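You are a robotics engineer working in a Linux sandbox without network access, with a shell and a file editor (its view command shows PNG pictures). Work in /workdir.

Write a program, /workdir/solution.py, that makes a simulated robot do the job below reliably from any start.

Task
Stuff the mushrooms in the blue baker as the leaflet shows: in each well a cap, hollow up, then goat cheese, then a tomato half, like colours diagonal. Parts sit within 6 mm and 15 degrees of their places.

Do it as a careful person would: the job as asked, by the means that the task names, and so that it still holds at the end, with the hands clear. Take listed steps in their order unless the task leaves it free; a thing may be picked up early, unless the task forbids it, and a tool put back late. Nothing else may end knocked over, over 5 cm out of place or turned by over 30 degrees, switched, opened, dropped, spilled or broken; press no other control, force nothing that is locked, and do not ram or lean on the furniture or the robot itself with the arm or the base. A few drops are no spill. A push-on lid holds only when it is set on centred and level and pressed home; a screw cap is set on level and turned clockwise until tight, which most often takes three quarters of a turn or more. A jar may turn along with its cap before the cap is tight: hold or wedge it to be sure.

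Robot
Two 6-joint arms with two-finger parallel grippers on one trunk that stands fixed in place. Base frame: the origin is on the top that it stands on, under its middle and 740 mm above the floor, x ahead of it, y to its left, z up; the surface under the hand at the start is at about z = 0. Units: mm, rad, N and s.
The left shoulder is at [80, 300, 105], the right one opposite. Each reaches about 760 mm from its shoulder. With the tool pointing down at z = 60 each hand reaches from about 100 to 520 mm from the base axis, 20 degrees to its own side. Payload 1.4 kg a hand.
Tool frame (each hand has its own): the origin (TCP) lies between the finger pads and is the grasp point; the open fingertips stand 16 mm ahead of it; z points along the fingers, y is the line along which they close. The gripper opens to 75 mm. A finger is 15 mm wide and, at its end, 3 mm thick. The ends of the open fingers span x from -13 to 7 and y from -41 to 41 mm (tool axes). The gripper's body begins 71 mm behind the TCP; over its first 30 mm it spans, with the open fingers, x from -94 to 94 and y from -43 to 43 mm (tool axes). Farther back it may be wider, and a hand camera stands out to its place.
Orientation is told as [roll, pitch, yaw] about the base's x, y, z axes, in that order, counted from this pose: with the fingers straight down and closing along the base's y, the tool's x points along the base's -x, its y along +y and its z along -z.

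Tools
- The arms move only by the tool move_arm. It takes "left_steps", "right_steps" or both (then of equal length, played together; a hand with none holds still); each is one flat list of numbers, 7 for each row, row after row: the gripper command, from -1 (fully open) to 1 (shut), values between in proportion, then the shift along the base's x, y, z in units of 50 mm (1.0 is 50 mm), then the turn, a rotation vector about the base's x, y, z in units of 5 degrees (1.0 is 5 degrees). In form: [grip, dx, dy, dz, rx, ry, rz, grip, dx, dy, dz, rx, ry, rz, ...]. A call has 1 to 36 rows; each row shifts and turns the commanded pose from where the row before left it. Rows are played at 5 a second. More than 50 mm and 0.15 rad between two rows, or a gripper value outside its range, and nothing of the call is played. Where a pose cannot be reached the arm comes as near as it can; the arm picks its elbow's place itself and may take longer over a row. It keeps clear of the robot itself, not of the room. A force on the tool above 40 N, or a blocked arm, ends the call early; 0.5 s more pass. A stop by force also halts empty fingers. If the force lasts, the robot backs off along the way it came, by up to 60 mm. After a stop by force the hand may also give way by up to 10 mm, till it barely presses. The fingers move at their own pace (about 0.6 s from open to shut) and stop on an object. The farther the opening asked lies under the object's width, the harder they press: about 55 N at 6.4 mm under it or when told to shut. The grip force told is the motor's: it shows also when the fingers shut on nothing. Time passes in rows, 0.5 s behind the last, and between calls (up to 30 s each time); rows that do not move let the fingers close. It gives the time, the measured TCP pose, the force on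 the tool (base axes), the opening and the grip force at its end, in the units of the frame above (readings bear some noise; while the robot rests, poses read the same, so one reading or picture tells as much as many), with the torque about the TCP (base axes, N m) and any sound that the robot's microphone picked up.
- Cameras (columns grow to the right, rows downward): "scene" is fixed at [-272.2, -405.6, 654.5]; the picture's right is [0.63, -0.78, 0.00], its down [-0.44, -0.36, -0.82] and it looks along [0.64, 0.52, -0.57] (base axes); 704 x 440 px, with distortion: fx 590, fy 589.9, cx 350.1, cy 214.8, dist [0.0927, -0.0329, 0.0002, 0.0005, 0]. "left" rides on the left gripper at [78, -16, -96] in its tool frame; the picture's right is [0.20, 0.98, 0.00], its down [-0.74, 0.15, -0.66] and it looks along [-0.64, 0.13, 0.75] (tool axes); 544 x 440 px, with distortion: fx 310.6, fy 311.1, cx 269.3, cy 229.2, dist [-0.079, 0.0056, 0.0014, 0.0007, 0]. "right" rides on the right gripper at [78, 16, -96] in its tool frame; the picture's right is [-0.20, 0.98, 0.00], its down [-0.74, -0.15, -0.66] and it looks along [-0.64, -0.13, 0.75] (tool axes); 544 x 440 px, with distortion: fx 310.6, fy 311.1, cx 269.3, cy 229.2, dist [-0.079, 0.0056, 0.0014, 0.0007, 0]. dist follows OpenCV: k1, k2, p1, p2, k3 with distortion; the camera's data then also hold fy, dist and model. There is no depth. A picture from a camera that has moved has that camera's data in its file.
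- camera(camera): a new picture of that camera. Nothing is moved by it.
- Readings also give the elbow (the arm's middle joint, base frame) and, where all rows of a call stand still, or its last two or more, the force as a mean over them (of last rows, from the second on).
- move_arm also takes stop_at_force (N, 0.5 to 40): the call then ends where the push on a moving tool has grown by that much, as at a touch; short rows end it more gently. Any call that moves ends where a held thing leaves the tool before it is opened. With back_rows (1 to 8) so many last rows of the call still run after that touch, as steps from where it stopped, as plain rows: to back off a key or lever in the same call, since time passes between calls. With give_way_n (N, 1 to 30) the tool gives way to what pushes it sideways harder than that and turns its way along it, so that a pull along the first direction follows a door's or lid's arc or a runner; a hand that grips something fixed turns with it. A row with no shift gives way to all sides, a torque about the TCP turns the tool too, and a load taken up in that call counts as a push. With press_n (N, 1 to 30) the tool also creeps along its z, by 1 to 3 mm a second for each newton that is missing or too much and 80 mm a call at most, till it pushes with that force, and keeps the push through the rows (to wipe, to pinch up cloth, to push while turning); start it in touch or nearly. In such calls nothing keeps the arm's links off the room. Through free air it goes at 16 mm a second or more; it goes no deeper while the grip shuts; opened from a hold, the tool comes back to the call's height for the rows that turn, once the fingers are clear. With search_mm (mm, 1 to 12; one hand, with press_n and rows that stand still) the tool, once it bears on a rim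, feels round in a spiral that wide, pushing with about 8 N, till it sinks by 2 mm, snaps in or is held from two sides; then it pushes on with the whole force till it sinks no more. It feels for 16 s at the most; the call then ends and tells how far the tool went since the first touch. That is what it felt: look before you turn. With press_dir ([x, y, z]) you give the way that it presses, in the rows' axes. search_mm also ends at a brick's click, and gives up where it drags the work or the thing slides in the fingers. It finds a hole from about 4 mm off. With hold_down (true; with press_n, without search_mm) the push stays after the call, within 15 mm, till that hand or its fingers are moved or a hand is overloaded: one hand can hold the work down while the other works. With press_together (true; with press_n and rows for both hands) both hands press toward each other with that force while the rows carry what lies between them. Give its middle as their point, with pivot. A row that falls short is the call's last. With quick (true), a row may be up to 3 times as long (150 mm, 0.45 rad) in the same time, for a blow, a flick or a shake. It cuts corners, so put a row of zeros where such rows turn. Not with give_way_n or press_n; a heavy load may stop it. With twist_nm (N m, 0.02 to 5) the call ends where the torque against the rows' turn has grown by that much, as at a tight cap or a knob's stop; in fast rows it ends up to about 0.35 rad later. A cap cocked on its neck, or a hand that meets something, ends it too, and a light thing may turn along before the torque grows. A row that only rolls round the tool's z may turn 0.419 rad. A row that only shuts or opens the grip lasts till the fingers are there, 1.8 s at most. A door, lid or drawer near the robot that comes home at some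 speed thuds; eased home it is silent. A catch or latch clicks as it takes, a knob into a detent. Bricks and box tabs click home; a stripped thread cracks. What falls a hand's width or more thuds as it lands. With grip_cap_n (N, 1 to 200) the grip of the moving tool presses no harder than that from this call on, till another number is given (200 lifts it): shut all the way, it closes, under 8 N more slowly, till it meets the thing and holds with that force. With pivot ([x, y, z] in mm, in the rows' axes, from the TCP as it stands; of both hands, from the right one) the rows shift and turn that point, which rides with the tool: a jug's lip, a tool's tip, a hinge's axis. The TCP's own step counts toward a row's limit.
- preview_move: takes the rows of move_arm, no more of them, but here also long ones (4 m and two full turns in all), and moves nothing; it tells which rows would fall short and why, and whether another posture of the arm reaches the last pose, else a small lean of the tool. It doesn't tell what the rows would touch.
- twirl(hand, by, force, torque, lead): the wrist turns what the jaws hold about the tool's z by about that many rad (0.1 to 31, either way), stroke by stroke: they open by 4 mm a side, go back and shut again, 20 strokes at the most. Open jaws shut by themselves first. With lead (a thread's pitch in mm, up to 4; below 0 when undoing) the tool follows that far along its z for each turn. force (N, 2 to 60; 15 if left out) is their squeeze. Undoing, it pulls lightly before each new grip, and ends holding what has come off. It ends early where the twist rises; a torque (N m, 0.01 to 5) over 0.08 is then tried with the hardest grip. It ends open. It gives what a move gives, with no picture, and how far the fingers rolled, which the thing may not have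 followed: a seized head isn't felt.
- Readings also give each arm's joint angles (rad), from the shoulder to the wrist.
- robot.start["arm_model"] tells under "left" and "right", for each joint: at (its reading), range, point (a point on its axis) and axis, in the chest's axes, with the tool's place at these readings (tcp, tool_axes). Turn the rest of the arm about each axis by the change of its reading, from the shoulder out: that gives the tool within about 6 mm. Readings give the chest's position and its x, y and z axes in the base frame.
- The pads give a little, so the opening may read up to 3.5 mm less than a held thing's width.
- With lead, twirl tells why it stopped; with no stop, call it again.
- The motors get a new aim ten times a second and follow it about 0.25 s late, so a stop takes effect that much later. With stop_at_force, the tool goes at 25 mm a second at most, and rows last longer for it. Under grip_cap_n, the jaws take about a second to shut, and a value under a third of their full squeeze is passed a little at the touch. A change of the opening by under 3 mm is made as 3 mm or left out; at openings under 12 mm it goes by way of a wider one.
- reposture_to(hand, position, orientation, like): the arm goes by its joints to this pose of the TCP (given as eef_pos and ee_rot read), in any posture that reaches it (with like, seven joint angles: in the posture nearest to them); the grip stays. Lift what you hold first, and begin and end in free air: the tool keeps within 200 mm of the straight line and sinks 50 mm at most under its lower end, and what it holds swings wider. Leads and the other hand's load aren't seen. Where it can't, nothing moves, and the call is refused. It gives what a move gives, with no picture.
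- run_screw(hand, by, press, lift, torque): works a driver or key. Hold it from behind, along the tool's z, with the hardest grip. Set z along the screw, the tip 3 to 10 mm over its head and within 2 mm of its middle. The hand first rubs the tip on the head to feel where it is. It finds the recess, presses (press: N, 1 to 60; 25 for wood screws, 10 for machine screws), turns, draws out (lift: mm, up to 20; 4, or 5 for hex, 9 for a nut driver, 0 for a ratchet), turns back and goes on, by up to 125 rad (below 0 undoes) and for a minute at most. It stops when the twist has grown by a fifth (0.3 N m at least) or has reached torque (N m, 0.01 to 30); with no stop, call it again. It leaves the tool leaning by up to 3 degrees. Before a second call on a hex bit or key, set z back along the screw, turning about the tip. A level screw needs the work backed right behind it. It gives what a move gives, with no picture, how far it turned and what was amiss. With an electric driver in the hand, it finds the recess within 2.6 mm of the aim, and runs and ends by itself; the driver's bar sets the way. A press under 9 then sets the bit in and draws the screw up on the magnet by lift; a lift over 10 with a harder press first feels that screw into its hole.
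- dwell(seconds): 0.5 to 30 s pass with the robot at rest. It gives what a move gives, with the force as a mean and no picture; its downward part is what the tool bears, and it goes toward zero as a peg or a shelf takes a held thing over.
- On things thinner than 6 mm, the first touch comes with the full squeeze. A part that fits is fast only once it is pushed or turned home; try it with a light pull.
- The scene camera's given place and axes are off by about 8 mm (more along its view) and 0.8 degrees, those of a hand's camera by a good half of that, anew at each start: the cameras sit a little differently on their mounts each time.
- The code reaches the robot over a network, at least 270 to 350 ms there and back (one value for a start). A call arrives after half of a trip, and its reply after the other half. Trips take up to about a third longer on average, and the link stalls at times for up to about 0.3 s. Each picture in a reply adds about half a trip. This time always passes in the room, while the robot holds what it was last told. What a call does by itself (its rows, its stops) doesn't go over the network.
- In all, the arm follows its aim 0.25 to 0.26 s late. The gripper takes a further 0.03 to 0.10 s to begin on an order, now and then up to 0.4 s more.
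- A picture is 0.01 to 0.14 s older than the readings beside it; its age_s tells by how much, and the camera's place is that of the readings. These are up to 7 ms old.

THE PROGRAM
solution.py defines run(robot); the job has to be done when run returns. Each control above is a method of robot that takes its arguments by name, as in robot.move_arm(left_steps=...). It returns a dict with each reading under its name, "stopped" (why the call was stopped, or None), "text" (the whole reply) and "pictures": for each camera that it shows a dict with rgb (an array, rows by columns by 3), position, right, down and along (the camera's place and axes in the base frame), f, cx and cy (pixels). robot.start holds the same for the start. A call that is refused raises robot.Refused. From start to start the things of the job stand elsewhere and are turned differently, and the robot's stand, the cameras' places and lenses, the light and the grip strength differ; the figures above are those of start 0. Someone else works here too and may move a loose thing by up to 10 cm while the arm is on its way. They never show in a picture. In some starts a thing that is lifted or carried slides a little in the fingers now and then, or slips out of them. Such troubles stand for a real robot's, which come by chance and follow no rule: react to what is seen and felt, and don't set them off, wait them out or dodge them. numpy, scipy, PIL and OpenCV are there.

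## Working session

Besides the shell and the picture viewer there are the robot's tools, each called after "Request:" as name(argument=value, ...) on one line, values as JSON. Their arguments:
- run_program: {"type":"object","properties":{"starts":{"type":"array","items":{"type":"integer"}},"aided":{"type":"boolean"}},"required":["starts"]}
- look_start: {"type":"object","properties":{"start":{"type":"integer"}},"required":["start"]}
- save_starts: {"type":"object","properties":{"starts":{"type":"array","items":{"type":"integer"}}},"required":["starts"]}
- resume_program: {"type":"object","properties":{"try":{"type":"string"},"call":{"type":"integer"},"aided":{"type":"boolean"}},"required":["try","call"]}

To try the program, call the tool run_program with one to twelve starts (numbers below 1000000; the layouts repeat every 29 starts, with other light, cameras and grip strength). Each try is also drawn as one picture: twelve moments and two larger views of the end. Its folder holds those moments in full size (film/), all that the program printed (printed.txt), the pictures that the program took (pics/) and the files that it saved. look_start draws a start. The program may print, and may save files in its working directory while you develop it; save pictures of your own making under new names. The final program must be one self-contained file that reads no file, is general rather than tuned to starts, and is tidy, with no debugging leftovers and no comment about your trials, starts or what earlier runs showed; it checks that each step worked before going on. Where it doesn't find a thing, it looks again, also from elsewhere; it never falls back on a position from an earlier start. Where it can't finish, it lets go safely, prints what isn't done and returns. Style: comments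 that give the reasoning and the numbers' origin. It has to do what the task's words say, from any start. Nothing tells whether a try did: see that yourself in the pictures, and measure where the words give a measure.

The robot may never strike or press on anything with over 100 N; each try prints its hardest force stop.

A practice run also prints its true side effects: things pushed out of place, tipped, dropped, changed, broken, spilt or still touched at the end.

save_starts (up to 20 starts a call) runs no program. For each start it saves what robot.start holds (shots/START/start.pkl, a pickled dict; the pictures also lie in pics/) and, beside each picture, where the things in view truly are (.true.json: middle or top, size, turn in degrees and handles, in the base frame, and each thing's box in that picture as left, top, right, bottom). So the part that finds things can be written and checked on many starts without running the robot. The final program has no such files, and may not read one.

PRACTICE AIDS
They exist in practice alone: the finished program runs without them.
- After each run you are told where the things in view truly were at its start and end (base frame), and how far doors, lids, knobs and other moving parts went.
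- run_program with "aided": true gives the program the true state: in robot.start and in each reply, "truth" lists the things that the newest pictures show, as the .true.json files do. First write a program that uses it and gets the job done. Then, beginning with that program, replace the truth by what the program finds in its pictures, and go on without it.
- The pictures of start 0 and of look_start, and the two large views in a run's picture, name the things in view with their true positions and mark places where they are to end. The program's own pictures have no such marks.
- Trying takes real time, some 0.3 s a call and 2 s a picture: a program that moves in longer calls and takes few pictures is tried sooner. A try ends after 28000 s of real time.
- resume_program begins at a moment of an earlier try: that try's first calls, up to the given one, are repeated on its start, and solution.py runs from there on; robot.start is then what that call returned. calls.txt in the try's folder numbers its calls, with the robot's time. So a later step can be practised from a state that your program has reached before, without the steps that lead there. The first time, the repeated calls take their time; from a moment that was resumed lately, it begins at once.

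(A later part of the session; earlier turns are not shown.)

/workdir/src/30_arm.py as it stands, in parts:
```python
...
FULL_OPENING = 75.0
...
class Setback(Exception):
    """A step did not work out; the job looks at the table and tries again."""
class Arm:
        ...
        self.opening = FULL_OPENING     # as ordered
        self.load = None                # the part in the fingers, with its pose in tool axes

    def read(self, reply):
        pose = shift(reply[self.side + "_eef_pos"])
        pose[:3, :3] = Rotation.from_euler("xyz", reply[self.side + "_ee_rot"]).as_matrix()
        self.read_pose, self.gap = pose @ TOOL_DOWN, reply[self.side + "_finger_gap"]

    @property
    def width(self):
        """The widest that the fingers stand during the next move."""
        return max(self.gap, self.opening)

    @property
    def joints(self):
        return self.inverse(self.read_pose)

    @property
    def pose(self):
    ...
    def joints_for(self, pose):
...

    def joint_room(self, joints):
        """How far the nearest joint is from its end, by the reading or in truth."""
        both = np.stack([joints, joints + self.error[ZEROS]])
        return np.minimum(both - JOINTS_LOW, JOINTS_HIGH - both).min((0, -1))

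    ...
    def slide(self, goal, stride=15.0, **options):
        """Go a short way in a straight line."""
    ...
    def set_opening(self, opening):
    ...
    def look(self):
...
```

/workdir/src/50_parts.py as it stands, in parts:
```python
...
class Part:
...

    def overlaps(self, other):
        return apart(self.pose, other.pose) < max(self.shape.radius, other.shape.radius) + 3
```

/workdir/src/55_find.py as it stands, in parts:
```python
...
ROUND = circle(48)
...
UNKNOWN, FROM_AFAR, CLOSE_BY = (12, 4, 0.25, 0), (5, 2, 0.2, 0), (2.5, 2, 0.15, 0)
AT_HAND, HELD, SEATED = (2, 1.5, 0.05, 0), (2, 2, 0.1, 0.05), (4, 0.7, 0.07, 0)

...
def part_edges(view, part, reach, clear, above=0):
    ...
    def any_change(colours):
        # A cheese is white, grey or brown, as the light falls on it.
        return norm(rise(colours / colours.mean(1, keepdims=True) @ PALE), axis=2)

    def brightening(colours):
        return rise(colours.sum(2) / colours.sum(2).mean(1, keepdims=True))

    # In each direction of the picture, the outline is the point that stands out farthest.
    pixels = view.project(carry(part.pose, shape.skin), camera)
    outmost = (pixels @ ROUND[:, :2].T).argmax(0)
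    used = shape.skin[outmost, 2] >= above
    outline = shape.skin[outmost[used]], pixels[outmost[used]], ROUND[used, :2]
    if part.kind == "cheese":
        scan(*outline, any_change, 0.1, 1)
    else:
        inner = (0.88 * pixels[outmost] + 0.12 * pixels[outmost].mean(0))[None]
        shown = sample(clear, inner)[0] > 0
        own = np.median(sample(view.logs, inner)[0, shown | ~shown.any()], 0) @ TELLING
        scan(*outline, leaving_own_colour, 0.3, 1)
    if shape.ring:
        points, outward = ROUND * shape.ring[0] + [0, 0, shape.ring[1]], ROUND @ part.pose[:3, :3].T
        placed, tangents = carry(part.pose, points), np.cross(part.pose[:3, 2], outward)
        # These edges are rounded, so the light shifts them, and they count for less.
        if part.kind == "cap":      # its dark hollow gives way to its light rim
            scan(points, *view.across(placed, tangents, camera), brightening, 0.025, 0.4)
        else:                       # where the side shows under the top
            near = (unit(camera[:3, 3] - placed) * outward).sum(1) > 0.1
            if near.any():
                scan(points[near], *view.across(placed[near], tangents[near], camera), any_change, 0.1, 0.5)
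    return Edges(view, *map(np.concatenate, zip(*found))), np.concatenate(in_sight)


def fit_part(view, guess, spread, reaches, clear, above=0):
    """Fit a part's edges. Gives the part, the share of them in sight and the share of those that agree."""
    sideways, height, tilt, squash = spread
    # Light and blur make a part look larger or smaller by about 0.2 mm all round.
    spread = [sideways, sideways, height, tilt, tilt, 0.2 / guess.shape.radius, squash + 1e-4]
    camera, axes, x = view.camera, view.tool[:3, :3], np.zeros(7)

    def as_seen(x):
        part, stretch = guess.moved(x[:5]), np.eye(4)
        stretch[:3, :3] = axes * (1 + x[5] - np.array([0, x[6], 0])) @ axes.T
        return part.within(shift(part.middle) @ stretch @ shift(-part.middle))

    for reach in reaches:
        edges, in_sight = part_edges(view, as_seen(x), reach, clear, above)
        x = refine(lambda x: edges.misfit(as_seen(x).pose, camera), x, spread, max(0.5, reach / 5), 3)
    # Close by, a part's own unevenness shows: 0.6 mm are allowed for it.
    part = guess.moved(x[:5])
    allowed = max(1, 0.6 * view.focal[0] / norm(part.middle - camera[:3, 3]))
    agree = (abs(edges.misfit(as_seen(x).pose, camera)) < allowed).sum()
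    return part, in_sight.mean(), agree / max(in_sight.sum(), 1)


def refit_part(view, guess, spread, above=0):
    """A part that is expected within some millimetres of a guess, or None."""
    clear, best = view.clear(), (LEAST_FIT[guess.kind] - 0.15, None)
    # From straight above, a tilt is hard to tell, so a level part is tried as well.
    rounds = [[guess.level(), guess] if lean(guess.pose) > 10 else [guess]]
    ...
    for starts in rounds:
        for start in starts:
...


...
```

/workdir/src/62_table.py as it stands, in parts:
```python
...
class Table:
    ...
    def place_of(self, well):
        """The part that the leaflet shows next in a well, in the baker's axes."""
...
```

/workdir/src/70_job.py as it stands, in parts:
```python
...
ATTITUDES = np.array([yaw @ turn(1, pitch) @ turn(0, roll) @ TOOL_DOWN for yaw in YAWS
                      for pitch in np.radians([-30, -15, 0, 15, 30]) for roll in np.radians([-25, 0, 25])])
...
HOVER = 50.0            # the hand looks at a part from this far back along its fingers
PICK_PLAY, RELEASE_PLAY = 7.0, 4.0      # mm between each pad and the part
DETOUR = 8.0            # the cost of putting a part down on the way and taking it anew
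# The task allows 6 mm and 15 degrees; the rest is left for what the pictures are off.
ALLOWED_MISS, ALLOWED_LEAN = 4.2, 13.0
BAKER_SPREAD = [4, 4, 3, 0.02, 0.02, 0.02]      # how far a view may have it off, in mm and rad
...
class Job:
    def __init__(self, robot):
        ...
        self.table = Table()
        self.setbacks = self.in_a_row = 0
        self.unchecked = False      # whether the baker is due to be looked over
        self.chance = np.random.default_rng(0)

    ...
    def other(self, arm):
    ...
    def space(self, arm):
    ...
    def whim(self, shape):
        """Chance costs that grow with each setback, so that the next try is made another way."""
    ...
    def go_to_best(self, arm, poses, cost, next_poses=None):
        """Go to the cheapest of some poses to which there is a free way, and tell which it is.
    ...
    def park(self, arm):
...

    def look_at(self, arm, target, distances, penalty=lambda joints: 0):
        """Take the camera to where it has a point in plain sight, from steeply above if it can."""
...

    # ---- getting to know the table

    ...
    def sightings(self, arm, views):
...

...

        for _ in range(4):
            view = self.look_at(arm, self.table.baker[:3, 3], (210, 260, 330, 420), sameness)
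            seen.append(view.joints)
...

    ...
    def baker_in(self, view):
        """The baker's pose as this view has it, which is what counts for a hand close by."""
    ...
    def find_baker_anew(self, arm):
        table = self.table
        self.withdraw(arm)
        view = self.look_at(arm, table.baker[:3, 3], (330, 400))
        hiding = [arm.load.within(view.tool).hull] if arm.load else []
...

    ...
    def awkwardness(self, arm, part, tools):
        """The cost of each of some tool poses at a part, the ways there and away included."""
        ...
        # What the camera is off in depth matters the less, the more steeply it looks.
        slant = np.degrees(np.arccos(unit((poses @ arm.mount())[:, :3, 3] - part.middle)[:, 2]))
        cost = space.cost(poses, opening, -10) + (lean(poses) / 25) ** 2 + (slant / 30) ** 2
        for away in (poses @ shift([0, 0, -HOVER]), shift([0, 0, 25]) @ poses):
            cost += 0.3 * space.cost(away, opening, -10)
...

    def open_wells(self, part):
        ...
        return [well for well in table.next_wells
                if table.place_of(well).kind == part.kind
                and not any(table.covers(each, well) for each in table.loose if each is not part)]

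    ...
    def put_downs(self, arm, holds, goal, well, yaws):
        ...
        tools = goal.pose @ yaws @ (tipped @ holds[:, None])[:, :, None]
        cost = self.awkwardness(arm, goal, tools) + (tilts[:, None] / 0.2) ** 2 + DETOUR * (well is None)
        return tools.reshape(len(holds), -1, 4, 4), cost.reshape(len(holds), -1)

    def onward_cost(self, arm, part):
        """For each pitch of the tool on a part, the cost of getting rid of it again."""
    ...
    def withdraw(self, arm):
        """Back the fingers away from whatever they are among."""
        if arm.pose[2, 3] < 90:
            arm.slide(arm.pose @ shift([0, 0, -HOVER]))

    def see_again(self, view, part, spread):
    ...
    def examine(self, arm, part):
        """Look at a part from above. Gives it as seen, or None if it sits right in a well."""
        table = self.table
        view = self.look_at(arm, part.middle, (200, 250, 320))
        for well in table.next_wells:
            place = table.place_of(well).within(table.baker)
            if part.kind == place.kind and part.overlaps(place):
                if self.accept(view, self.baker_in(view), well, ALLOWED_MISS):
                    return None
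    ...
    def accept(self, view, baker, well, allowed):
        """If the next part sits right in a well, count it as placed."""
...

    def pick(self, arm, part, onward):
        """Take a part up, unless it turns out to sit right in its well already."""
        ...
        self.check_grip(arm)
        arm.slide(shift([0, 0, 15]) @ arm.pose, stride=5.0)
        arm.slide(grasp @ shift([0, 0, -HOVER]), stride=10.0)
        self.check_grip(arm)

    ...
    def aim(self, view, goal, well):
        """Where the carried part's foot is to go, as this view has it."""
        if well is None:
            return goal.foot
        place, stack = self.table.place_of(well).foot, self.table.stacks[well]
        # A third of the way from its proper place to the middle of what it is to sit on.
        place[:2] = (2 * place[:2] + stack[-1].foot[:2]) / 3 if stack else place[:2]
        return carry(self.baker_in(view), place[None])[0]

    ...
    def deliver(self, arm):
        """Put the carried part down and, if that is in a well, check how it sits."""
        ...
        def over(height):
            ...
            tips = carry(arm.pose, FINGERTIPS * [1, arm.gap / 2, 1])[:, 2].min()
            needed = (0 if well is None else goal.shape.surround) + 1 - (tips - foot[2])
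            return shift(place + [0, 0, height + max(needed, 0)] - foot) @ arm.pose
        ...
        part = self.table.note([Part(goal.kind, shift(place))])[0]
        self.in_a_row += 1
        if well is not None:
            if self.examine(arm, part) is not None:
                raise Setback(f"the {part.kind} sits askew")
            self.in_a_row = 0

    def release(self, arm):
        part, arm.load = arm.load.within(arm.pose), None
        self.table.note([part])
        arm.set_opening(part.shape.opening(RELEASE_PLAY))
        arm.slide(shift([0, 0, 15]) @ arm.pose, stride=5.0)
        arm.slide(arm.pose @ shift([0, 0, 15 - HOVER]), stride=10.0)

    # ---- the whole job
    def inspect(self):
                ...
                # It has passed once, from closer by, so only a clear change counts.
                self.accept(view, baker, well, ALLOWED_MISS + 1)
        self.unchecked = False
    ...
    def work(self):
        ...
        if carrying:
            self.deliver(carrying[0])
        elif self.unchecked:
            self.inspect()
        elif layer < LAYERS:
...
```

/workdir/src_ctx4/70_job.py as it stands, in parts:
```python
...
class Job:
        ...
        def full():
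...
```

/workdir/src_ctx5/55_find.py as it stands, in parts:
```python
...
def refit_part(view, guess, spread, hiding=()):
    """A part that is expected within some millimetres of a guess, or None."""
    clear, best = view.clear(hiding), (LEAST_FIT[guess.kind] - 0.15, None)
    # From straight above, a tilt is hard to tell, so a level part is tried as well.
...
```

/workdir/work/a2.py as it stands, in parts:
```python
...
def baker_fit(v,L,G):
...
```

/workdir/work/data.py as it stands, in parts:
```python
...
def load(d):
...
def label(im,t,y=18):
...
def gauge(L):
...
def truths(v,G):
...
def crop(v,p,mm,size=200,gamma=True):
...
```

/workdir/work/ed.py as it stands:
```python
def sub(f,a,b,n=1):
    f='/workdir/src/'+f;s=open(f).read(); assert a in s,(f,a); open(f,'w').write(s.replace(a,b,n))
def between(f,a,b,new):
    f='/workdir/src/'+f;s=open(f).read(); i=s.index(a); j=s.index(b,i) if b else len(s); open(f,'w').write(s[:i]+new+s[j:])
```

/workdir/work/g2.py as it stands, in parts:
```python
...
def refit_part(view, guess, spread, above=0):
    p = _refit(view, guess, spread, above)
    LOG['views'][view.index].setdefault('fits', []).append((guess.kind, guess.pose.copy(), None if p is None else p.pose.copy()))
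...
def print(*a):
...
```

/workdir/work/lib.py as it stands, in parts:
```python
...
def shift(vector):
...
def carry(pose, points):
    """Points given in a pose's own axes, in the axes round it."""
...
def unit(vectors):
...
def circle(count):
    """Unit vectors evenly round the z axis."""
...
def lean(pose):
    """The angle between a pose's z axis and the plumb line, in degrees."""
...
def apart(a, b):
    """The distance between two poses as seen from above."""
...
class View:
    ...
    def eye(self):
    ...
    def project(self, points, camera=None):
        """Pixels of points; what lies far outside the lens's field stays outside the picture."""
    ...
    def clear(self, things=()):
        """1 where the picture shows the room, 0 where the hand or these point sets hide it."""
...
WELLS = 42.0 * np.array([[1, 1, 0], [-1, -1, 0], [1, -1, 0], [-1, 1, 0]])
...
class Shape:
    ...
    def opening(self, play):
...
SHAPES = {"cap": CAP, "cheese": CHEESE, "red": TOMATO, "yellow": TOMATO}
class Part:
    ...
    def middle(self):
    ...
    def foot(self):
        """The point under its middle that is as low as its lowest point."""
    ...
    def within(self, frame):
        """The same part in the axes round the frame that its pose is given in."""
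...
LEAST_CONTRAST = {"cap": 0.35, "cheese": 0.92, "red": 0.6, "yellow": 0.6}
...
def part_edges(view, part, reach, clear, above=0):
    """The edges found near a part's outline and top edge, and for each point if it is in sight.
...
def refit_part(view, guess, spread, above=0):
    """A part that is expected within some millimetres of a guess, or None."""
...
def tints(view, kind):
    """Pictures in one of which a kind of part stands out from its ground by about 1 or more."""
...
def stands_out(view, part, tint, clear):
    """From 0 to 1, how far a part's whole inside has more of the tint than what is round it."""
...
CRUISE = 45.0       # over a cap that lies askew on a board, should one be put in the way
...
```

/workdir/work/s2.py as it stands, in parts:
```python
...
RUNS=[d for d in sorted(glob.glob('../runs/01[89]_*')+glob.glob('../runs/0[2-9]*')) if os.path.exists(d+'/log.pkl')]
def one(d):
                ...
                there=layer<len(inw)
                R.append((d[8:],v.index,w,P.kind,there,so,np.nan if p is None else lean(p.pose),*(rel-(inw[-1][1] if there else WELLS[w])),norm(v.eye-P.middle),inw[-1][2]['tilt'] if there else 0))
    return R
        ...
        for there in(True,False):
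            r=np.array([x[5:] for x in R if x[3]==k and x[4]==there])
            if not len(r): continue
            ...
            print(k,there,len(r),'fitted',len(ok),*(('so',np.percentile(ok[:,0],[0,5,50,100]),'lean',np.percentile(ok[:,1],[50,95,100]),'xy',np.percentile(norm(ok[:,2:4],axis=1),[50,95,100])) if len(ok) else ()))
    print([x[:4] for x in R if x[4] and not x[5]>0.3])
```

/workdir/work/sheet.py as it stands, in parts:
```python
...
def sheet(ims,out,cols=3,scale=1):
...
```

```bash
cd /workdir/work; export OMP_NUM_THREADS=1 OPENBLAS_NUM_THREADS=1
python3 - <<'E'
s=open('s2.py').read()
s=s.replace("inw[-1][2]['tilt'] if there else 0))","inw[-1][2]['tilt'] if there else 0,np.degrees(np.arccos(unit(v.eye-P.middle)[2])),*(rel-WELLS[w])[:2]))")
s=s.replace("r=np.array([x[5:] for x in R if x[3]==k and x[4]==there])","r=np.array([x[5:] for x in R if x[3]==k and x[4]==there and x[11]<5])")
s=s.replace("    print([x[:4] for x in R if x[4] and not x[5]>0.3])","""    print([x[:4] for x in R if x[4] and not x[5]>0.3])
    for x in R:
        if x[11]>=5: print(*x[:4],'lean %.0f/%d'%(x[6],x[11]),'err',np.array(x[7:10]).round(1),'d %.0f sl %.0f'%(x[10],x[12]),'miss %.1f'%np.hypot(*x[13:15]))""")
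open('s2.py','w').write(s)
E
for c in "SEATED=(4,.7,.07,0)" "SEATED=(4,1.5,.2,0)"; do timeout 280 python3 s2.py "$c"; done
```

```text
cap True 111 fitted 111 so [0.84 0.9  1.   1.  ] lean [1.19 1.98 2.92] xy [0.53 1.12 1.52]
cap False 21 fitted 0
cheese True 122 fitted 120 so [0.85 0.99 1.   1.  ] lean [0.84 2.27 3.59] xy [0.7  1.17 1.39]
cheese False 113 fitted 31 so [0.02 0.04 0.2  0.62] lean [0.87 4.49 5.65] xy [ 3.23  9.27 12.04]
red True 66 fitted 66 so [0.94 1.   1.   1.  ] lean [0.88 1.95 2.46] xy [0.62 1.28 1.9 ]
red False 62 fitted 3 so [0.   0.   0.01 0.01] lean [1.29 1.81 1.86] xy [2.73 3.33 3.4 ]
yellow True 30 fitted 30 so [0.94 1.   1.   1.  ] lean [1.85 3.16 3.76] xy [0.75 1.37 2.41]
yellow False 61 fitted 2 so [0.03 0.04 0.04 0.05] lean [1.48 1.61 1.63] xy [4.31 4.51 4.53]
[('021_start50', 115, 3, 'cheese'), ('021_start56', 90, 1, 'cheese')]
020_start43 56 1 cap lean 6/6 err [ 0.6  0.1 -1.9] d 203 sl 9 miss 7.7
020_start43 58 1 cap lean 6/6 err [ 0.6  0.2 -1.9] d 201 sl 10 miss 7.6
021_start56 100 3 cheese lean 2/18 err [-4.9 -4.1 -3.9] d 221 sl 25 miss 6.6
021_start56 110 3 yellow lean 3/16 err [ 0.1  1.1 -3.4] d 201 sl 8 miss 4.6
021_start56 111 3 yellow lean 3/16 err [-0.3  2.  -3.4] d 212 sl 15 miss 3.9
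021_start56 112 3 yellow lean 1/16 err [ 0.5  1.9 -3.4] d 200 sl 10 miss 3.9
021_start56 126 3 yellow lean 3/16 err [-0.8  1.9 -3.4] d 227 sl 28 miss 4.6
cap True 111 fitted 111 so [0.84 0.9  1.   1.  ] lean [1.58 3.22 4.02] xy [0.53 1.21 1.55]
cap False 21 fitted 0
cheese True 122 fitted 121 so [0.85 0.99 1.   1.  ] lean [1.69 5.1  6.84] xy [0.69 1.2  1.85]
cheese False 113 fitted 41 so [0.   0.03 0.2  0.57] lean [ 4.27 11.97 12.79] xy [ 3.63  8.95 10.51]
red True 66 fitted 66 so [0.93 1.   1.   1.  ] lean [2.57 4.99 6.27] xy [0.7  1.43 1.94]
red False 62 fitted 3 so [0.01 0.01 0.01 0.01] lean [11.22 12.3  12.42] xy [2.6  3.32 3.4 ]
yellow True 30 fitted 30 so [0.98 1.   1.   1.  ] lean [ 5.75 10.18 11.48] xy [0.91 1.76 1.93]
yellow False 61 fitted 4 so [0.04 0.04 0.05 0.08] lean [8.25 9.34 9.42] xy [4.79 5.26 5.31]
[('021_start50', 115, 3, 'cheese')]
020_start43 56 1 cap lean 8/6 err [ 0.6  0.1 -1.6] d 203 sl 9 miss 7.8
020_start43 58 1 cap lean 8/6 err [ 0.6  0.1 -1.5] d 201 sl 10 miss 7.7
021_start56 100 3 cheese lean 6/18 err [-5.  -3.6 -3.7] d 221 sl 25 miss 6.4
021_start56 110 3 yellow lean 5/16 err [ 0.   0.9 -3.2] d 201 sl 8 miss 4.8
021_start56 111 3 yellow lean 8/16 err [-0.2  1.6 -3.3] d 212 sl 15 miss 4.2
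021_start56 112 3 yellow lean 6/16 err [ 0.1  2.1 -3.1] d 200 sl 10 miss 3.6
021_start56 126 3 yellow lean 11/16 err [-0.7  1.1 -3.1] d 227 sl 28 miss 5.2
```

```bash
cd /workdir/work; export OMP_NUM_THREADS=1 OPENBLAS_NUM_THREADS=1
python3 - <<'E'
from a2 import *
L,A,V=load('../runs/021_start56');G=gauge(L);ims=[]
for i in(90,91,100,101):
  v=V[i];TB,f=baker_fit(v,L,G)
  if f is None: continue
  for sp in((4,.7,.07,0),(4,3,.3,0)):
    P=Part('cheese',shift(WELLS[3]+[0,0,21])).within(f[0]) if L['baker'][0,0]>0 else None
    P=refit_part(v,P,sp,9.3) or P
    im,M=crop(v,P.middle,36,400);to=lambda q:np.int32((q@M[:,:2].T+M[:,2])*16)
    ed,sight=part_edges(v,P,2,v.clear(),9.3)
    for a,b in zip(to(v.project(carry(P.pose,ed.points))),to(ed.pixels)):
        cv2.circle(im,tuple(a),24,(0,255,0),-1,16,4);cv2.circle(im,tuple(b),20,(0,0,255),-1,16,4)
    ims.append(label(im,f'{i} l{lean(P.pose):.0f} {carry(inv(f[0]),P.middle[None])[0]-WELLS[3]} sl{np.degrees(np.arccos(unit(v.eye-P.middle)[2])):.0f}'))
sheet(ims,'s.png',4,1)
E
grep -n "v90\|v91" -A1 ../runs/021_start56/notes.txt | head -20
```

```text
101:  fit v90 cheese [ 0.  -0.6  0.2] lean 4 z 20.5 gap 74.8
102-ACCEPT 351 True well 3 [ 0.  -0.6 21. ]
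103:  fit v91 cap [ 1.3 -4.5 -0.1] lean 1 z 4.8 gap 75.1
104-ACCEPT 354 True well 0 [ 1.3 -4.4  6. ]
105:  fit v91 cheese [ 0.3 -0.5 -0. ] lean 1 z 20.7 gap 75.1
106-ACCEPT 354 True well 1 [ 0.3 -0.5 21. ]
107:  fit v91 cheese [ 0.5 -1.7 -0. ] lean 0 z 20.1 gap 75.1
108-ACCEPT 354 True well 2 [ 0.5 -1.7 21. ]
109:  fit v91 cheese [-0.3 -1.9  0.1] lean 1 z 20.9 gap 75.1
110-ACCEPT 354 True well 3 [-0.3 -1.9 21. ]
```

View /workdir/work/s.png

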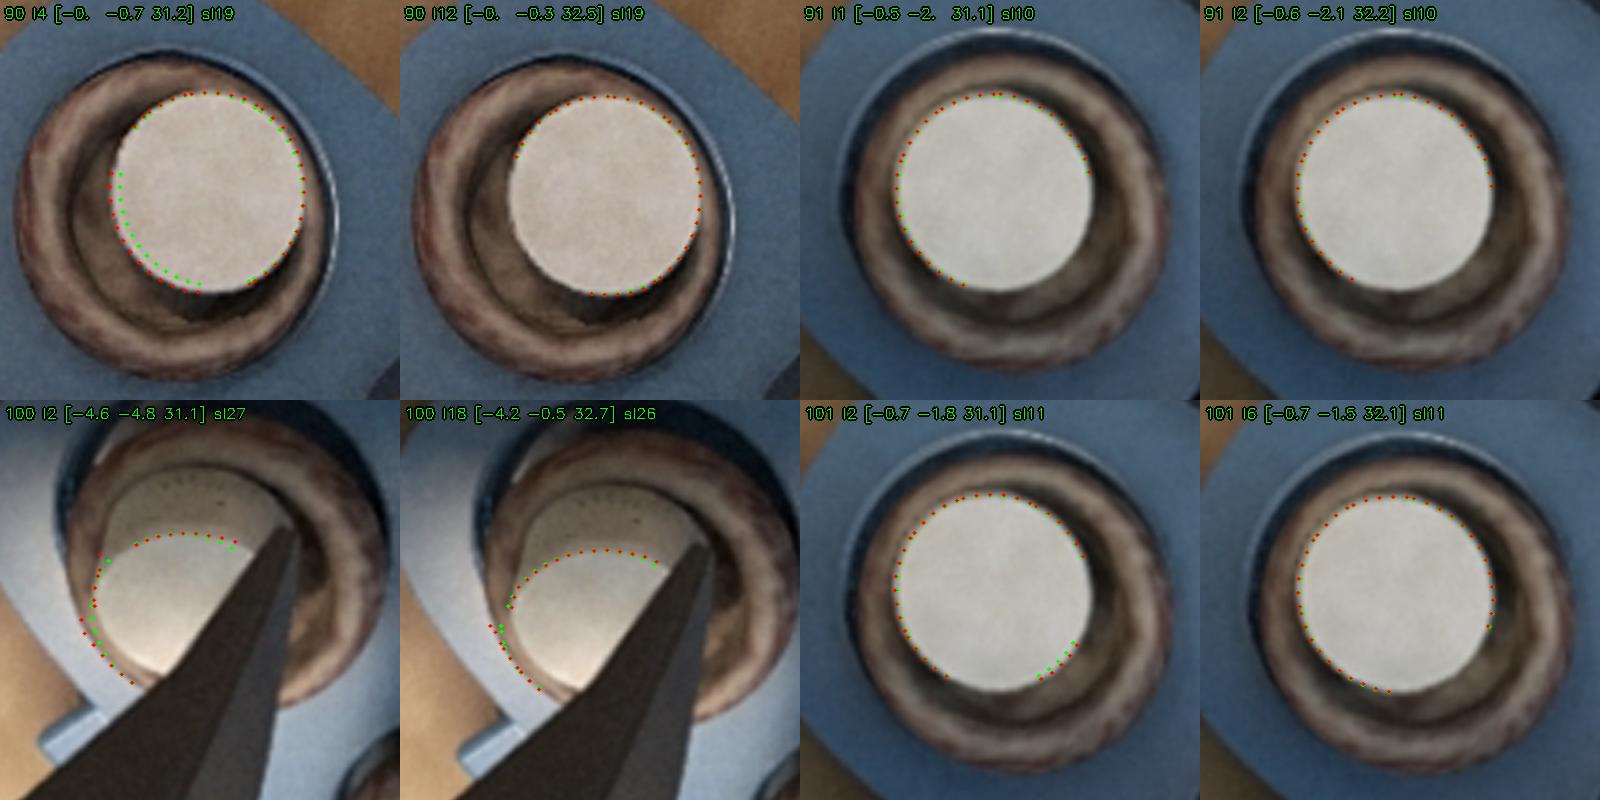

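```bash
cd /workdir/work; export OMP_NUM_THREADS=1 OPENBLAS_NUM_THREADS=1
python3 - <<'E'
from ed import *
sub('55_find.py','''    pixels = view.project(carry(part.pose, shape.skin), camera)
    outmost = (pixels @ ROUND[:, :2].T).argmax(0)
    used = shape.skin[outmost, 2] >= above
    outline = shape.skin[outmost[used]], pixels[outmost[used]], ROUND[used, :2]
''','''    skin = shape.skin[shape.skin[:, 2] >= above]
    pixels = view.project(carry(part.pose, skin), camera)
    outmost = (pixels @ ROUND[:, :2].T).argmax(0)
    outline = skin[outmost], pixels[outmost], ROUND[:, :2]
''')
sub('55_find.py','''    sideways, height, tilt, squash = spread
''','''    sideways, height, tilt, squash = spread
    tilt *= 1 if guess.shape.ring else 0.5      # a dome's outline tells little of its tilt
''')
sub('55_find.py','def refit_part(view, guess, spread, above=0):','def refit_part(view, guess, spread, above=0, hiding=()):')
sub('55_find.py','clear, best = view.clear(), ','clear, best = view.clear(hiding), ')
sub('55_find.py','(4, 0.7, 0.07, 0)','(4, 1, 0.2, 0)')
E
sed -i 's/def refit_part(view, guess, spread, above=0):/def refit_part(view, guess, spread, above=0, hiding=()):/; s/_refit(view, guess, spread, above)/_refit(view, guess, spread, above, hiding)/' g2.py
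python3 build.py; timeout 280 python3 s2.py
cat > s4.py <<'E'
"""fit of the covered layers"""
from s2 import *
def one(d):
    L,A,V=load(d);R=[]
    if 'baker' not in L or not L['start'].get('truth'): return R
    G=gauge(L);seen=[]
    for v in V:
        if v.tag not in('examine','inspect') or not v.truth: continue
        TB,f=baker_fit(v,L,G)
        if f is None: continue
        T=[(k,carry(inv(TB),c[None])[0],t) for k,c,t in truths(v,np.eye(4))]
        for w in range(4):
            uv=v.project(carry(f[0],WELLS[w][None]+[0,0,30]))[0]
            if not(150<uv[0]<390 and 40<uv[1]<200): continue
            inw=sorted([x for x in T if norm(x[1][:2]-WELLS[w,:2])<30],key=lambda x:x[1][2])
            key=np.r_[w,len(inw)*100,v.eye]
            if any(norm(key-s)<3 for s in seen): continue
            seen.append(key)
            PP=[Part(k,shift(c-[0,0,SHAPES[k].height/2])).within(f[0]) for k,c,_ in inw]
            for layer in range(len(inw)-1):
                P=Part(inw[layer][0],shift(WELLS[w]+[0,0,[6,21,41][layer]])).within(f[0])
                p=refit_part(v,P,lib.SEATED,P.shape.surround,[q.hull for q in PP[layer+1:]])
                rel=np.full(3,np.nan) if p is None else carry(inv(f[0]),p.middle[None])[0]
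                R.append((P.kind,len(inw),norm((rel-inw[layer][1])[:2]),np.nan if p is None else lean(p.pose),np.degrees(np.arccos(unit(v.eye-P.middle)[2]))))
    return R
if __name__=='__main__':
    exec(' '.join(sys.argv[1:]),lib.__dict__)
    R=sum(Pool(2).map(one,RUNS,1),[])
    for k,n in(('cap',2),('cap',3),('cheese',3)):
      for lo,hi in((0,14),(14,50)):
        r=np.array([x[2:] for x in R if x[:2]==(k,n) and lo<x[4]<hi]);ok=r[np.isfinite(r[:,0])]
        print(k,n,lo,len(r),len(ok),*((np.percentile(ok[:,0],[50,95,100]),np.percentile(ok[:,1],[50,95,100])) if len(ok) else ()))
E
timeout 280 python3 s4.py
```

```text
cap True 111 fitted 111 so [0.84 0.9  1.   1.  ] lean [1.56 3.27 4.05] xy [0.54 1.15 1.53]
cap False 21 fitted 0
cheese True 122 fitted 120 so [0.83 0.99 1.   1.  ] lean [ 3.57  8.23 10.19] xy [0.79 1.36 2.52]
cheese False 113 fitted 28 so [0.01 0.03 0.29 0.75] lean [ 6.33 13.33 17.6 ] xy [ 6.03 10.73 12.18]
red True 66 fitted 66 so [0.93 1.   1.   1.  ] lean [1.34 2.96 3.55] xy [0.64 1.33 1.9 ]
red False 62 fitted 3 so [0.   0.   0.01 0.01] lean [2.16 4.76 5.04] xy [2.38 3.31 3.41]
yellow True 30 fitted 30 so [0.95 1.   1.   1.  ] lean [2.93 5.03 6.67] xy [0.82 1.49 2.2 ]
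yellow False 61 fitted 2 so [0.04 0.04 0.04 0.05] lean [2.76 3.18 3.23] xy [4.44 4.62 4.64]
[('021_start50', 115, 3, 'cheese'), ('021_start56', 90, 1, 'cheese')]
020_start43 56 1 cap lean 8/6 err [ 0.5  0.1 -1.8] d 203 sl 9 miss 7.8
020_start43 58 1 cap lean 8/6 err [ 0.6  0.2 -1.7] d 201 sl 10 miss 7.7
021_start56 100 3 cheese lean 12/18 err [-5.1 -2.3 -3.8] d 221 sl 25 miss 5.7
021_start56 110 3 yellow lean 4/16 err [ 0.1  1.  -3.3] d 201 sl 8 miss 4.8
021_start56 111 3 yellow lean 5/16 err [-0.3  1.9 -3.3] d 212 sl 15 miss 4.0
021_start56 112 3 yellow lean 2/16 err [ 0.5  2.  -3.3] d 200 sl 10 miss 3.7
021_start56 126 3 yellow lean 6/16 err [-0.8  1.6 -3.3] d 227 sl 28 miss 4.8
cap 2 0 60 60 [0.5 0.8 1.5] [1.8 4.1 4.4]
cap 2 14 39 39 [0.6 1.2 1.4] [1.8 3.1 3.9]
cap 3 0 56 56 [0.6 1.1 1.4] [1.8 3.3 3.9]
cap 3 14 36 36 [0.6 1.  1.2] [1.8 3.3 3.4]
cheese 3 0 55 41 [0.9 3.3 6.9] [2.9 6.9 9.3]
cheese 3 14 37 27 [1.6 8.3 9.4] [ 3.5  7.7 12.7]
```

```bash
cd /workdir/work; export OMP_NUM_THREADS=1 OPENBLAS_NUM_THREADS=1
python3 - <<'E'
from ed import *
sub('55_find.py','''    skin = shape.skin[shape.skin[:, 2] >= above]
    pixels = view.project(carry(part.pose, skin), camera)
    outmost = (pixels @ ROUND[:, :2].T).argmax(0)
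    outline = skin[outmost], pixels[outmost], ROUND[:, :2]
''','''    pixels = view.project(carry(part.pose, shape.skin), camera)
    outmost = (pixels @ ROUND[:, :2].T).argmax(0)
    used = shape.skin[outmost, 2] >= above
    outline = shape.skin[outmost[used]], pixels[outmost[used]], ROUND[used, :2]
''')
sub('55_find.py',"* outward).sum(1) > 0.1","* outward).sum(1) > (0 if above else 0.1)")
E
python3 build.py; timeout 280 python3 s2.py | grep -v "^red\|^yel\|^cap\|yellow"; python3 - <<'E'
from a2 import *
L,A,V=load('../runs/021_start56');G=gauge(L);ims=[]
for i in(90,91,100,101):
    v=V[i];TB,f=baker_fit(v,L,G)
    P=Part('cheese',shift(WELLS[3]+[0,0,21])).within(f[0]);P=refit_part(v,P,SEATED,9.3)
    print(i,P and (lean(P.pose),carry(inv(f[0]),P.middle[None])[0]-WELLS[3]))
R=pickle.load(open('s2.pkl','rb'));print([(x[:3],round(x[5],2),round(np.hypot(*x[13:15]),1)) for x in R if x[3]=='cheese' and not x[4] and x[5]>.45])
E
```

```text
cheese True 122 fitted 121 so [0.83 0.99 1.   1.  ] lean [ 2.3   7.31 12.93] xy [0.73 1.26 2.56]
cheese False 113 fitted 34 so [0.   0.02 0.23 0.57] lean [ 6.81 12.8  14.76] xy [ 4.    8.98 11.25]
[('021_start50', 115, 3, 'cheese')]
020_start43 56 1 cap lean 8/6 err [ 0.5  0.1 -1.8] d 203 sl 9 miss 7.8
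020_start43 58 1 cap lean 8/6 err [ 0.6  0.2 -1.7] d 201 sl 10 miss 7.7
021_start56 100 3 cheese lean 12/18 err [-5.2 -1.5 -3.8] d 221 sl 25 miss 5.4
90 (np.float64(12.862015446398473), array([ 0.2,  0.1, 31.4]))
91 (np.float64(3.619031151225216), array([-0.5, -1.7, 31.2]))
100 (np.float64(12.325103231189386), array([-4.9, -2.2, 31.2]))
101 (np.float64(5.7984900903134795), array([-0.6, -1.4, 31.2]))
[(('020_start43', 34, 0), np.float32(0.46), np.float64(5.8)), (('020_start50', 42, 3), np.float32(0.56), np.float64(9.1)), (('020_start56', 50, 3), np.float32(0.57), np.float64(8.2)), (('021_start50', 60, 1), np.float32(0.57), np.float64(8.9)), (('021_start50', 69, 3), np.float32(0.45), np.float64(4.3))]
```

```bash
cd /workdir/work; export OMP_NUM_THREADS=1 OPENBLAS_NUM_THREADS=1
python3 - <<'E'
from data import *
R=pickle.load(open('s2.pkl','rb'))
for lo,hi in((0,8),(8,14),(14,20),(20,26),(26,40)):
  for d0,d1 in((0,235),(235,400)):
    r=np.array([x[6] for x in R if x[3]=='cheese' and x[4] and x[11]<5 and lo<x[12]<=hi and d0<x[10]<d1]);print(lo,hi,d0,np.sort(r)[::-1][:7],len(r))
E
python3 - <<'E'
from ed import *
between('70_job.py','    def look_at(self','    # ---- getting to know','''    def look_at(self, arm, target, distances, slant=0, penalty=lambda joints: 0):
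        """Take the camera to where it has a point in plain sight, some degrees off the plumb line."""
        self.park(self.other(arm))
        if arm.load is None:
            arm.opening = FULL_OPENING
        mount = arm.mount()
        aim = unit(mount[:3, :3] @ [0, -0.33, 1])       # the picture's free part, over the fingertips
        poses = np.concatenate([shift(target) @ ATTITUDES @ shift(-mount[:3, 3] - aim * distance)
                                for distance in distances])
        joints = arm.joints_for(poses)
        off = np.degrees(np.arccos(-(poses[:, :3, :3] @ aim)[:, 2])) - slant
        cost = (self.space(arm).cost(poses, arm.width, CRUISE + 15, arm.load) + (off / (25 - slant / 2)) ** 2
                + 0.3 * abs(joints - arm.joints).max(1) + penalty(joints) + self.whim(len(poses)))
        if arm.load is not None:
            cost += (lean(poses @ arm.load.pose) / 12) ** 2
        self.go_to_best(arm, poses, cost)
        return arm.look()

''')
sub('70_job.py','(210, 260, 330, 420), sameness)','(210, 260, 330, 420), penalty=sameness)')
sub('70_job.py','''        view = self.look_at(arm, part.middle, (200, 250, 320))
''','''        view = self.look_at(arm, part.middle, (200, 250, 320), slant=22)       # so that a tilt shows
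''')
sub('70_job.py','''        cost = self.awkwardness(arm, goal, tools) + (tilts[:, None] / 0.2) ** 2 + DETOUR * (well is None)
''','''        cost = self.awkwardness(arm, goal, tools) + (tilts[:, None] / 0.2) ** 2
        # In a well every millimetre counts, so an awkward hold is rather changed on the way.
        cost = cost + DETOUR if well is None else 3 * cost
''')
sub('70_job.py','''        """Back the fingers away from whatever they are among."""
        if arm.pose[2, 3] < 90:
            arm.slide(arm.pose @ shift([0, 0, -HOVER]))
''','''        """Lift the fingers out of whatever they are among, then back them away."""
        if arm.pose[2, 3] < 90:
            arm.slide(shift([0, 0, 15]) @ arm.pose, stride=5.0)
            arm.slide(arm.pose @ shift([0, 0, 15 - HOVER]), stride=10.0)
''')
sub('70_job.py','''        arm.set_opening(part.shape.opening(RELEASE_PLAY))
        arm.slide(shift([0, 0, 15]) @ arm.pose, stride=5.0)
        arm.slide(arm.pose @ shift([0, 0, 15 - HOVER]), stride=10.0)
''','''        arm.set_opening(part.shape.opening(RELEASE_PLAY))
        self.withdraw(arm)
''')
sub('70_job.py','''        arm.slide(shift([0, 0, 15]) @ arm.pose, stride=5.0)
        arm.slide(grasp @ shift([0, 0, -HOVER]), stride=10.0)
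''','''        self.withdraw(arm)
''')
sub('70_job.py','goal.shape.surround) + 1 - (tips','goal.shape.surround) + 2.5 - (tips')
sub('70_job.py','''        # A third of the way from its proper place to the middle of what it is to sit on.
        place[:2] = (2 * place[:2] + stack[-1].foot[:2]) / 3 if stack else place[:2]
''','''        if stack:       # it has to be near its proper place, and also sit well on what is under it
            place[:2] = (place[:2] + stack[-1].foot[:2]) / 2
''')
E
sed -n '/def accept/,/return True/p' ../src/70_job.py
```

```text
0 8 0 [8.  7.5 4.8 4.8 3.9 3.  3. ] 11
0 8 235 [4.3] 1
8 14 0 [10.7  8.   7.5  7.3  6.7  6.7  6. ] 49
8 14 235 [6.9 4.2 2.7 2.7 1.6] 5
14 20 0 [6.2 4.4 3.4 3.3 3.3 2.8 2.6] 10
14 20 235 [4.2 3.8 3.  2.9 1.6 1.  0.9] 8
20 26 0 [12.9  5.   4.8  3.3  1.2  0.9  0.9] 8
20 26 235 [nan 4.7 3.5 3.3 3.1 2.1 1.9] 18
26 40 0 [1.  0.3 0.2] 3
26 40 235 [7.1 5.7 5.3 2.  1.8 1.7 1.6] 8
    def accept(self, view, baker, well, allowed):
        """If the next part sits right in a well, count it as placed."""
        table = self.table
        place, stack = table.place_of(well), table.stacks[well]
        seen = refit_part(view, place.within(baker), SEATED, above=place.shape.surround)
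        # Edges alone might be those of the layer under it.
        tint, least = tints(view, place.kind), 0.8 * LEAST_CONTRAST[place.kind]
        if seen is None or stands_out(view, seen, tint, view.clear()) < least:
            return False
        sitting = seen.within(inv(baker))
        miss = max(apart(sitting.level().pose, each.pose) for each in [place] + stack[-1:])
        if miss > allowed or lean(sitting.pose) > ALLOWED_LEAN:
            return False
        table.loose = [each for each in table.loose if not (each.kind == seen.kind and each.overlaps(seen))]
        stack.append(Part(seen.kind, shift([*sitting.middle[:2], place.foot[2]])))
        return True
```

```bash
cd /workdir/work; export OMP_NUM_THREADS=1 OPENBLAS_NUM_THREADS=1
python3 - <<'E'
from ed import *
between('70_job.py','    def accept(self','    def pick(self','''    def accept(self, view, baker, well, leeway=1.0):
        """If the next part sits right in a well, count it as placed."""
        table = self.table
        place, stack = table.place_of(well), table.stacks[well]

        def seated(guess, hiding=()):
            """A part near a guess, both in the baker's axes."""
            seen = refit_part(view, guess.within(baker), SEATED, guess.shape.surround, hiding)
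            # Its edges alone might be those of the layer under it.
            tint, least = tints(view, guess.kind), 0.8 * LEAST_CONTRAST[guess.kind]
            if seen is not None and stands_out(view, seen, tint, view.clear(hiding)) > least:
                return seen.within(inv(baker))
            return None

        part = seated(place)
        if part is None or lean(part.pose) > ALLOWED_LEAN * leeway:
            return False
        if stack:       # the cap still shows all round, and may have been nudged
            cap = seated(stack[0], [each.within(baker).hull for each in stack[1:] + [part]])
            stack[0] = stack[0].under(cap or stack[0])
        part = place.under(part)
        miss = max(apart(part.pose, each.pose) for each in [place] + stack[-1:])
        if miss > ALLOWED_MISS * leeway or not table.is_sound(well):
            return False
        table.loose = [each for each in table.loose
                       if not (each.kind == part.kind and each.overlaps(part.within(baker)))]
        stack.append(part)
        return True

''')
sub('50_parts.py','    def overlaps(self','''    def under(self, other):
        """The same part, shifted sideways till its middle is in plumb with another's."""
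        return self.within(shift((other.middle - self.middle) * [1, 1, 0]))

    def overlaps(self''')
sub('62_table.py','''    @property
    def placed(self):''','''    def is_sound(self, well):
        """False if the cap in a well has been pushed so far that its stack has to come down."""
        return all(norm(cap.foot[:2] - WELLS[well, :2]) < 5.5 for cap in self.stacks[well][:1])

    @property
    def placed(self):''')
sub('70_job.py','if self.accept(view, self.baker_in(view), well, ALLOWED_MISS):','if self.accept(view, self.baker_in(view), well):')
sub('70_job.py','self.accept(view, baker, well, ALLOWED_MISS + 1)','self.accept(view, baker, well, leeway=1.25)')
sub('70_job.py','ALLOWED_MISS, ALLOWED_LEAN = 4.2, 13.0','ALLOWED_MISS, ALLOWED_LEAN = 4.2, 10.0')
sub('70_job.py','''                if table.place_of(well).kind == part.kind
''','''                if table.place_of(well).kind == part.kind and table.is_sound(well)
''')
sub('70_job.py','''            self.deliver(carrying[0])
        elif''','''            self.deliver(carrying[0])
            self.unchecked |= not all(map(self.table.is_sound, range(len(WELLS))))
        elif''')
sub('70_job.py','''        # In a well every millimetre counts, so an awkward hold is rather changed on the way.
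        cost = cost + DETOUR if well is None else 3 * cost
''','''        if well is None:
            cost += DETOUR * (1 + self.detours)
        else:       # a flatter view loses sight of the baker behind the stacks
            cost[arm.slant(tools, goal.middle) > 50] = np.inf
''')
sub('70_job.py','''        slant = np.degrees(np.arccos(unit((poses @ arm.mount())[:, :3, 3] - part.middle)[:, 2]))
        cost = space.cost(poses, opening, -10) + (lean(poses) / 25) ** 2 + (slant / 30) ** 2
''','''        cost = space.cost(poses, opening, -10) + (lean(poses) / 25) ** 2 + (arm.slant(poses, part.middle) / 30) ** 2
''')
sub('30_arm.py','    def joint_room(self','''    def slant(self, poses, point):
        """By how many degrees off the plumb line the camera sees a point from these tool poses."""
        return np.degrees(np.arccos(unit((poses @ self.mount())[..., :3, 3] - point)[..., 2]))

    def joint_room(self''')
sub('70_job.py','''        self.in_a_row += 1
        if well is not None:
            if self.examine(arm, part) is not None:
                raise Setback(f"the {part.kind} sits askew")
            self.in_a_row = 0
''','''        self.in_a_row += 1
        if well is None:
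            self.detours += 1
        elif self.examine(arm, part) is None:
            self.in_a_row = self.detours = 0
        else:
            raise Setback(f"the {part.kind} sits askew")
''')
sub('70_job.py','''        self.setbacks = self.in_a_row = 0
        self.unchecked''','''        self.setbacks = 0
        self.in_a_row = self.detours = 0        # tries, and stops on the way, since a part was last placed
        self.unchecked''')
E
python3 build.py devlog g2
```

```text
(no output)
```

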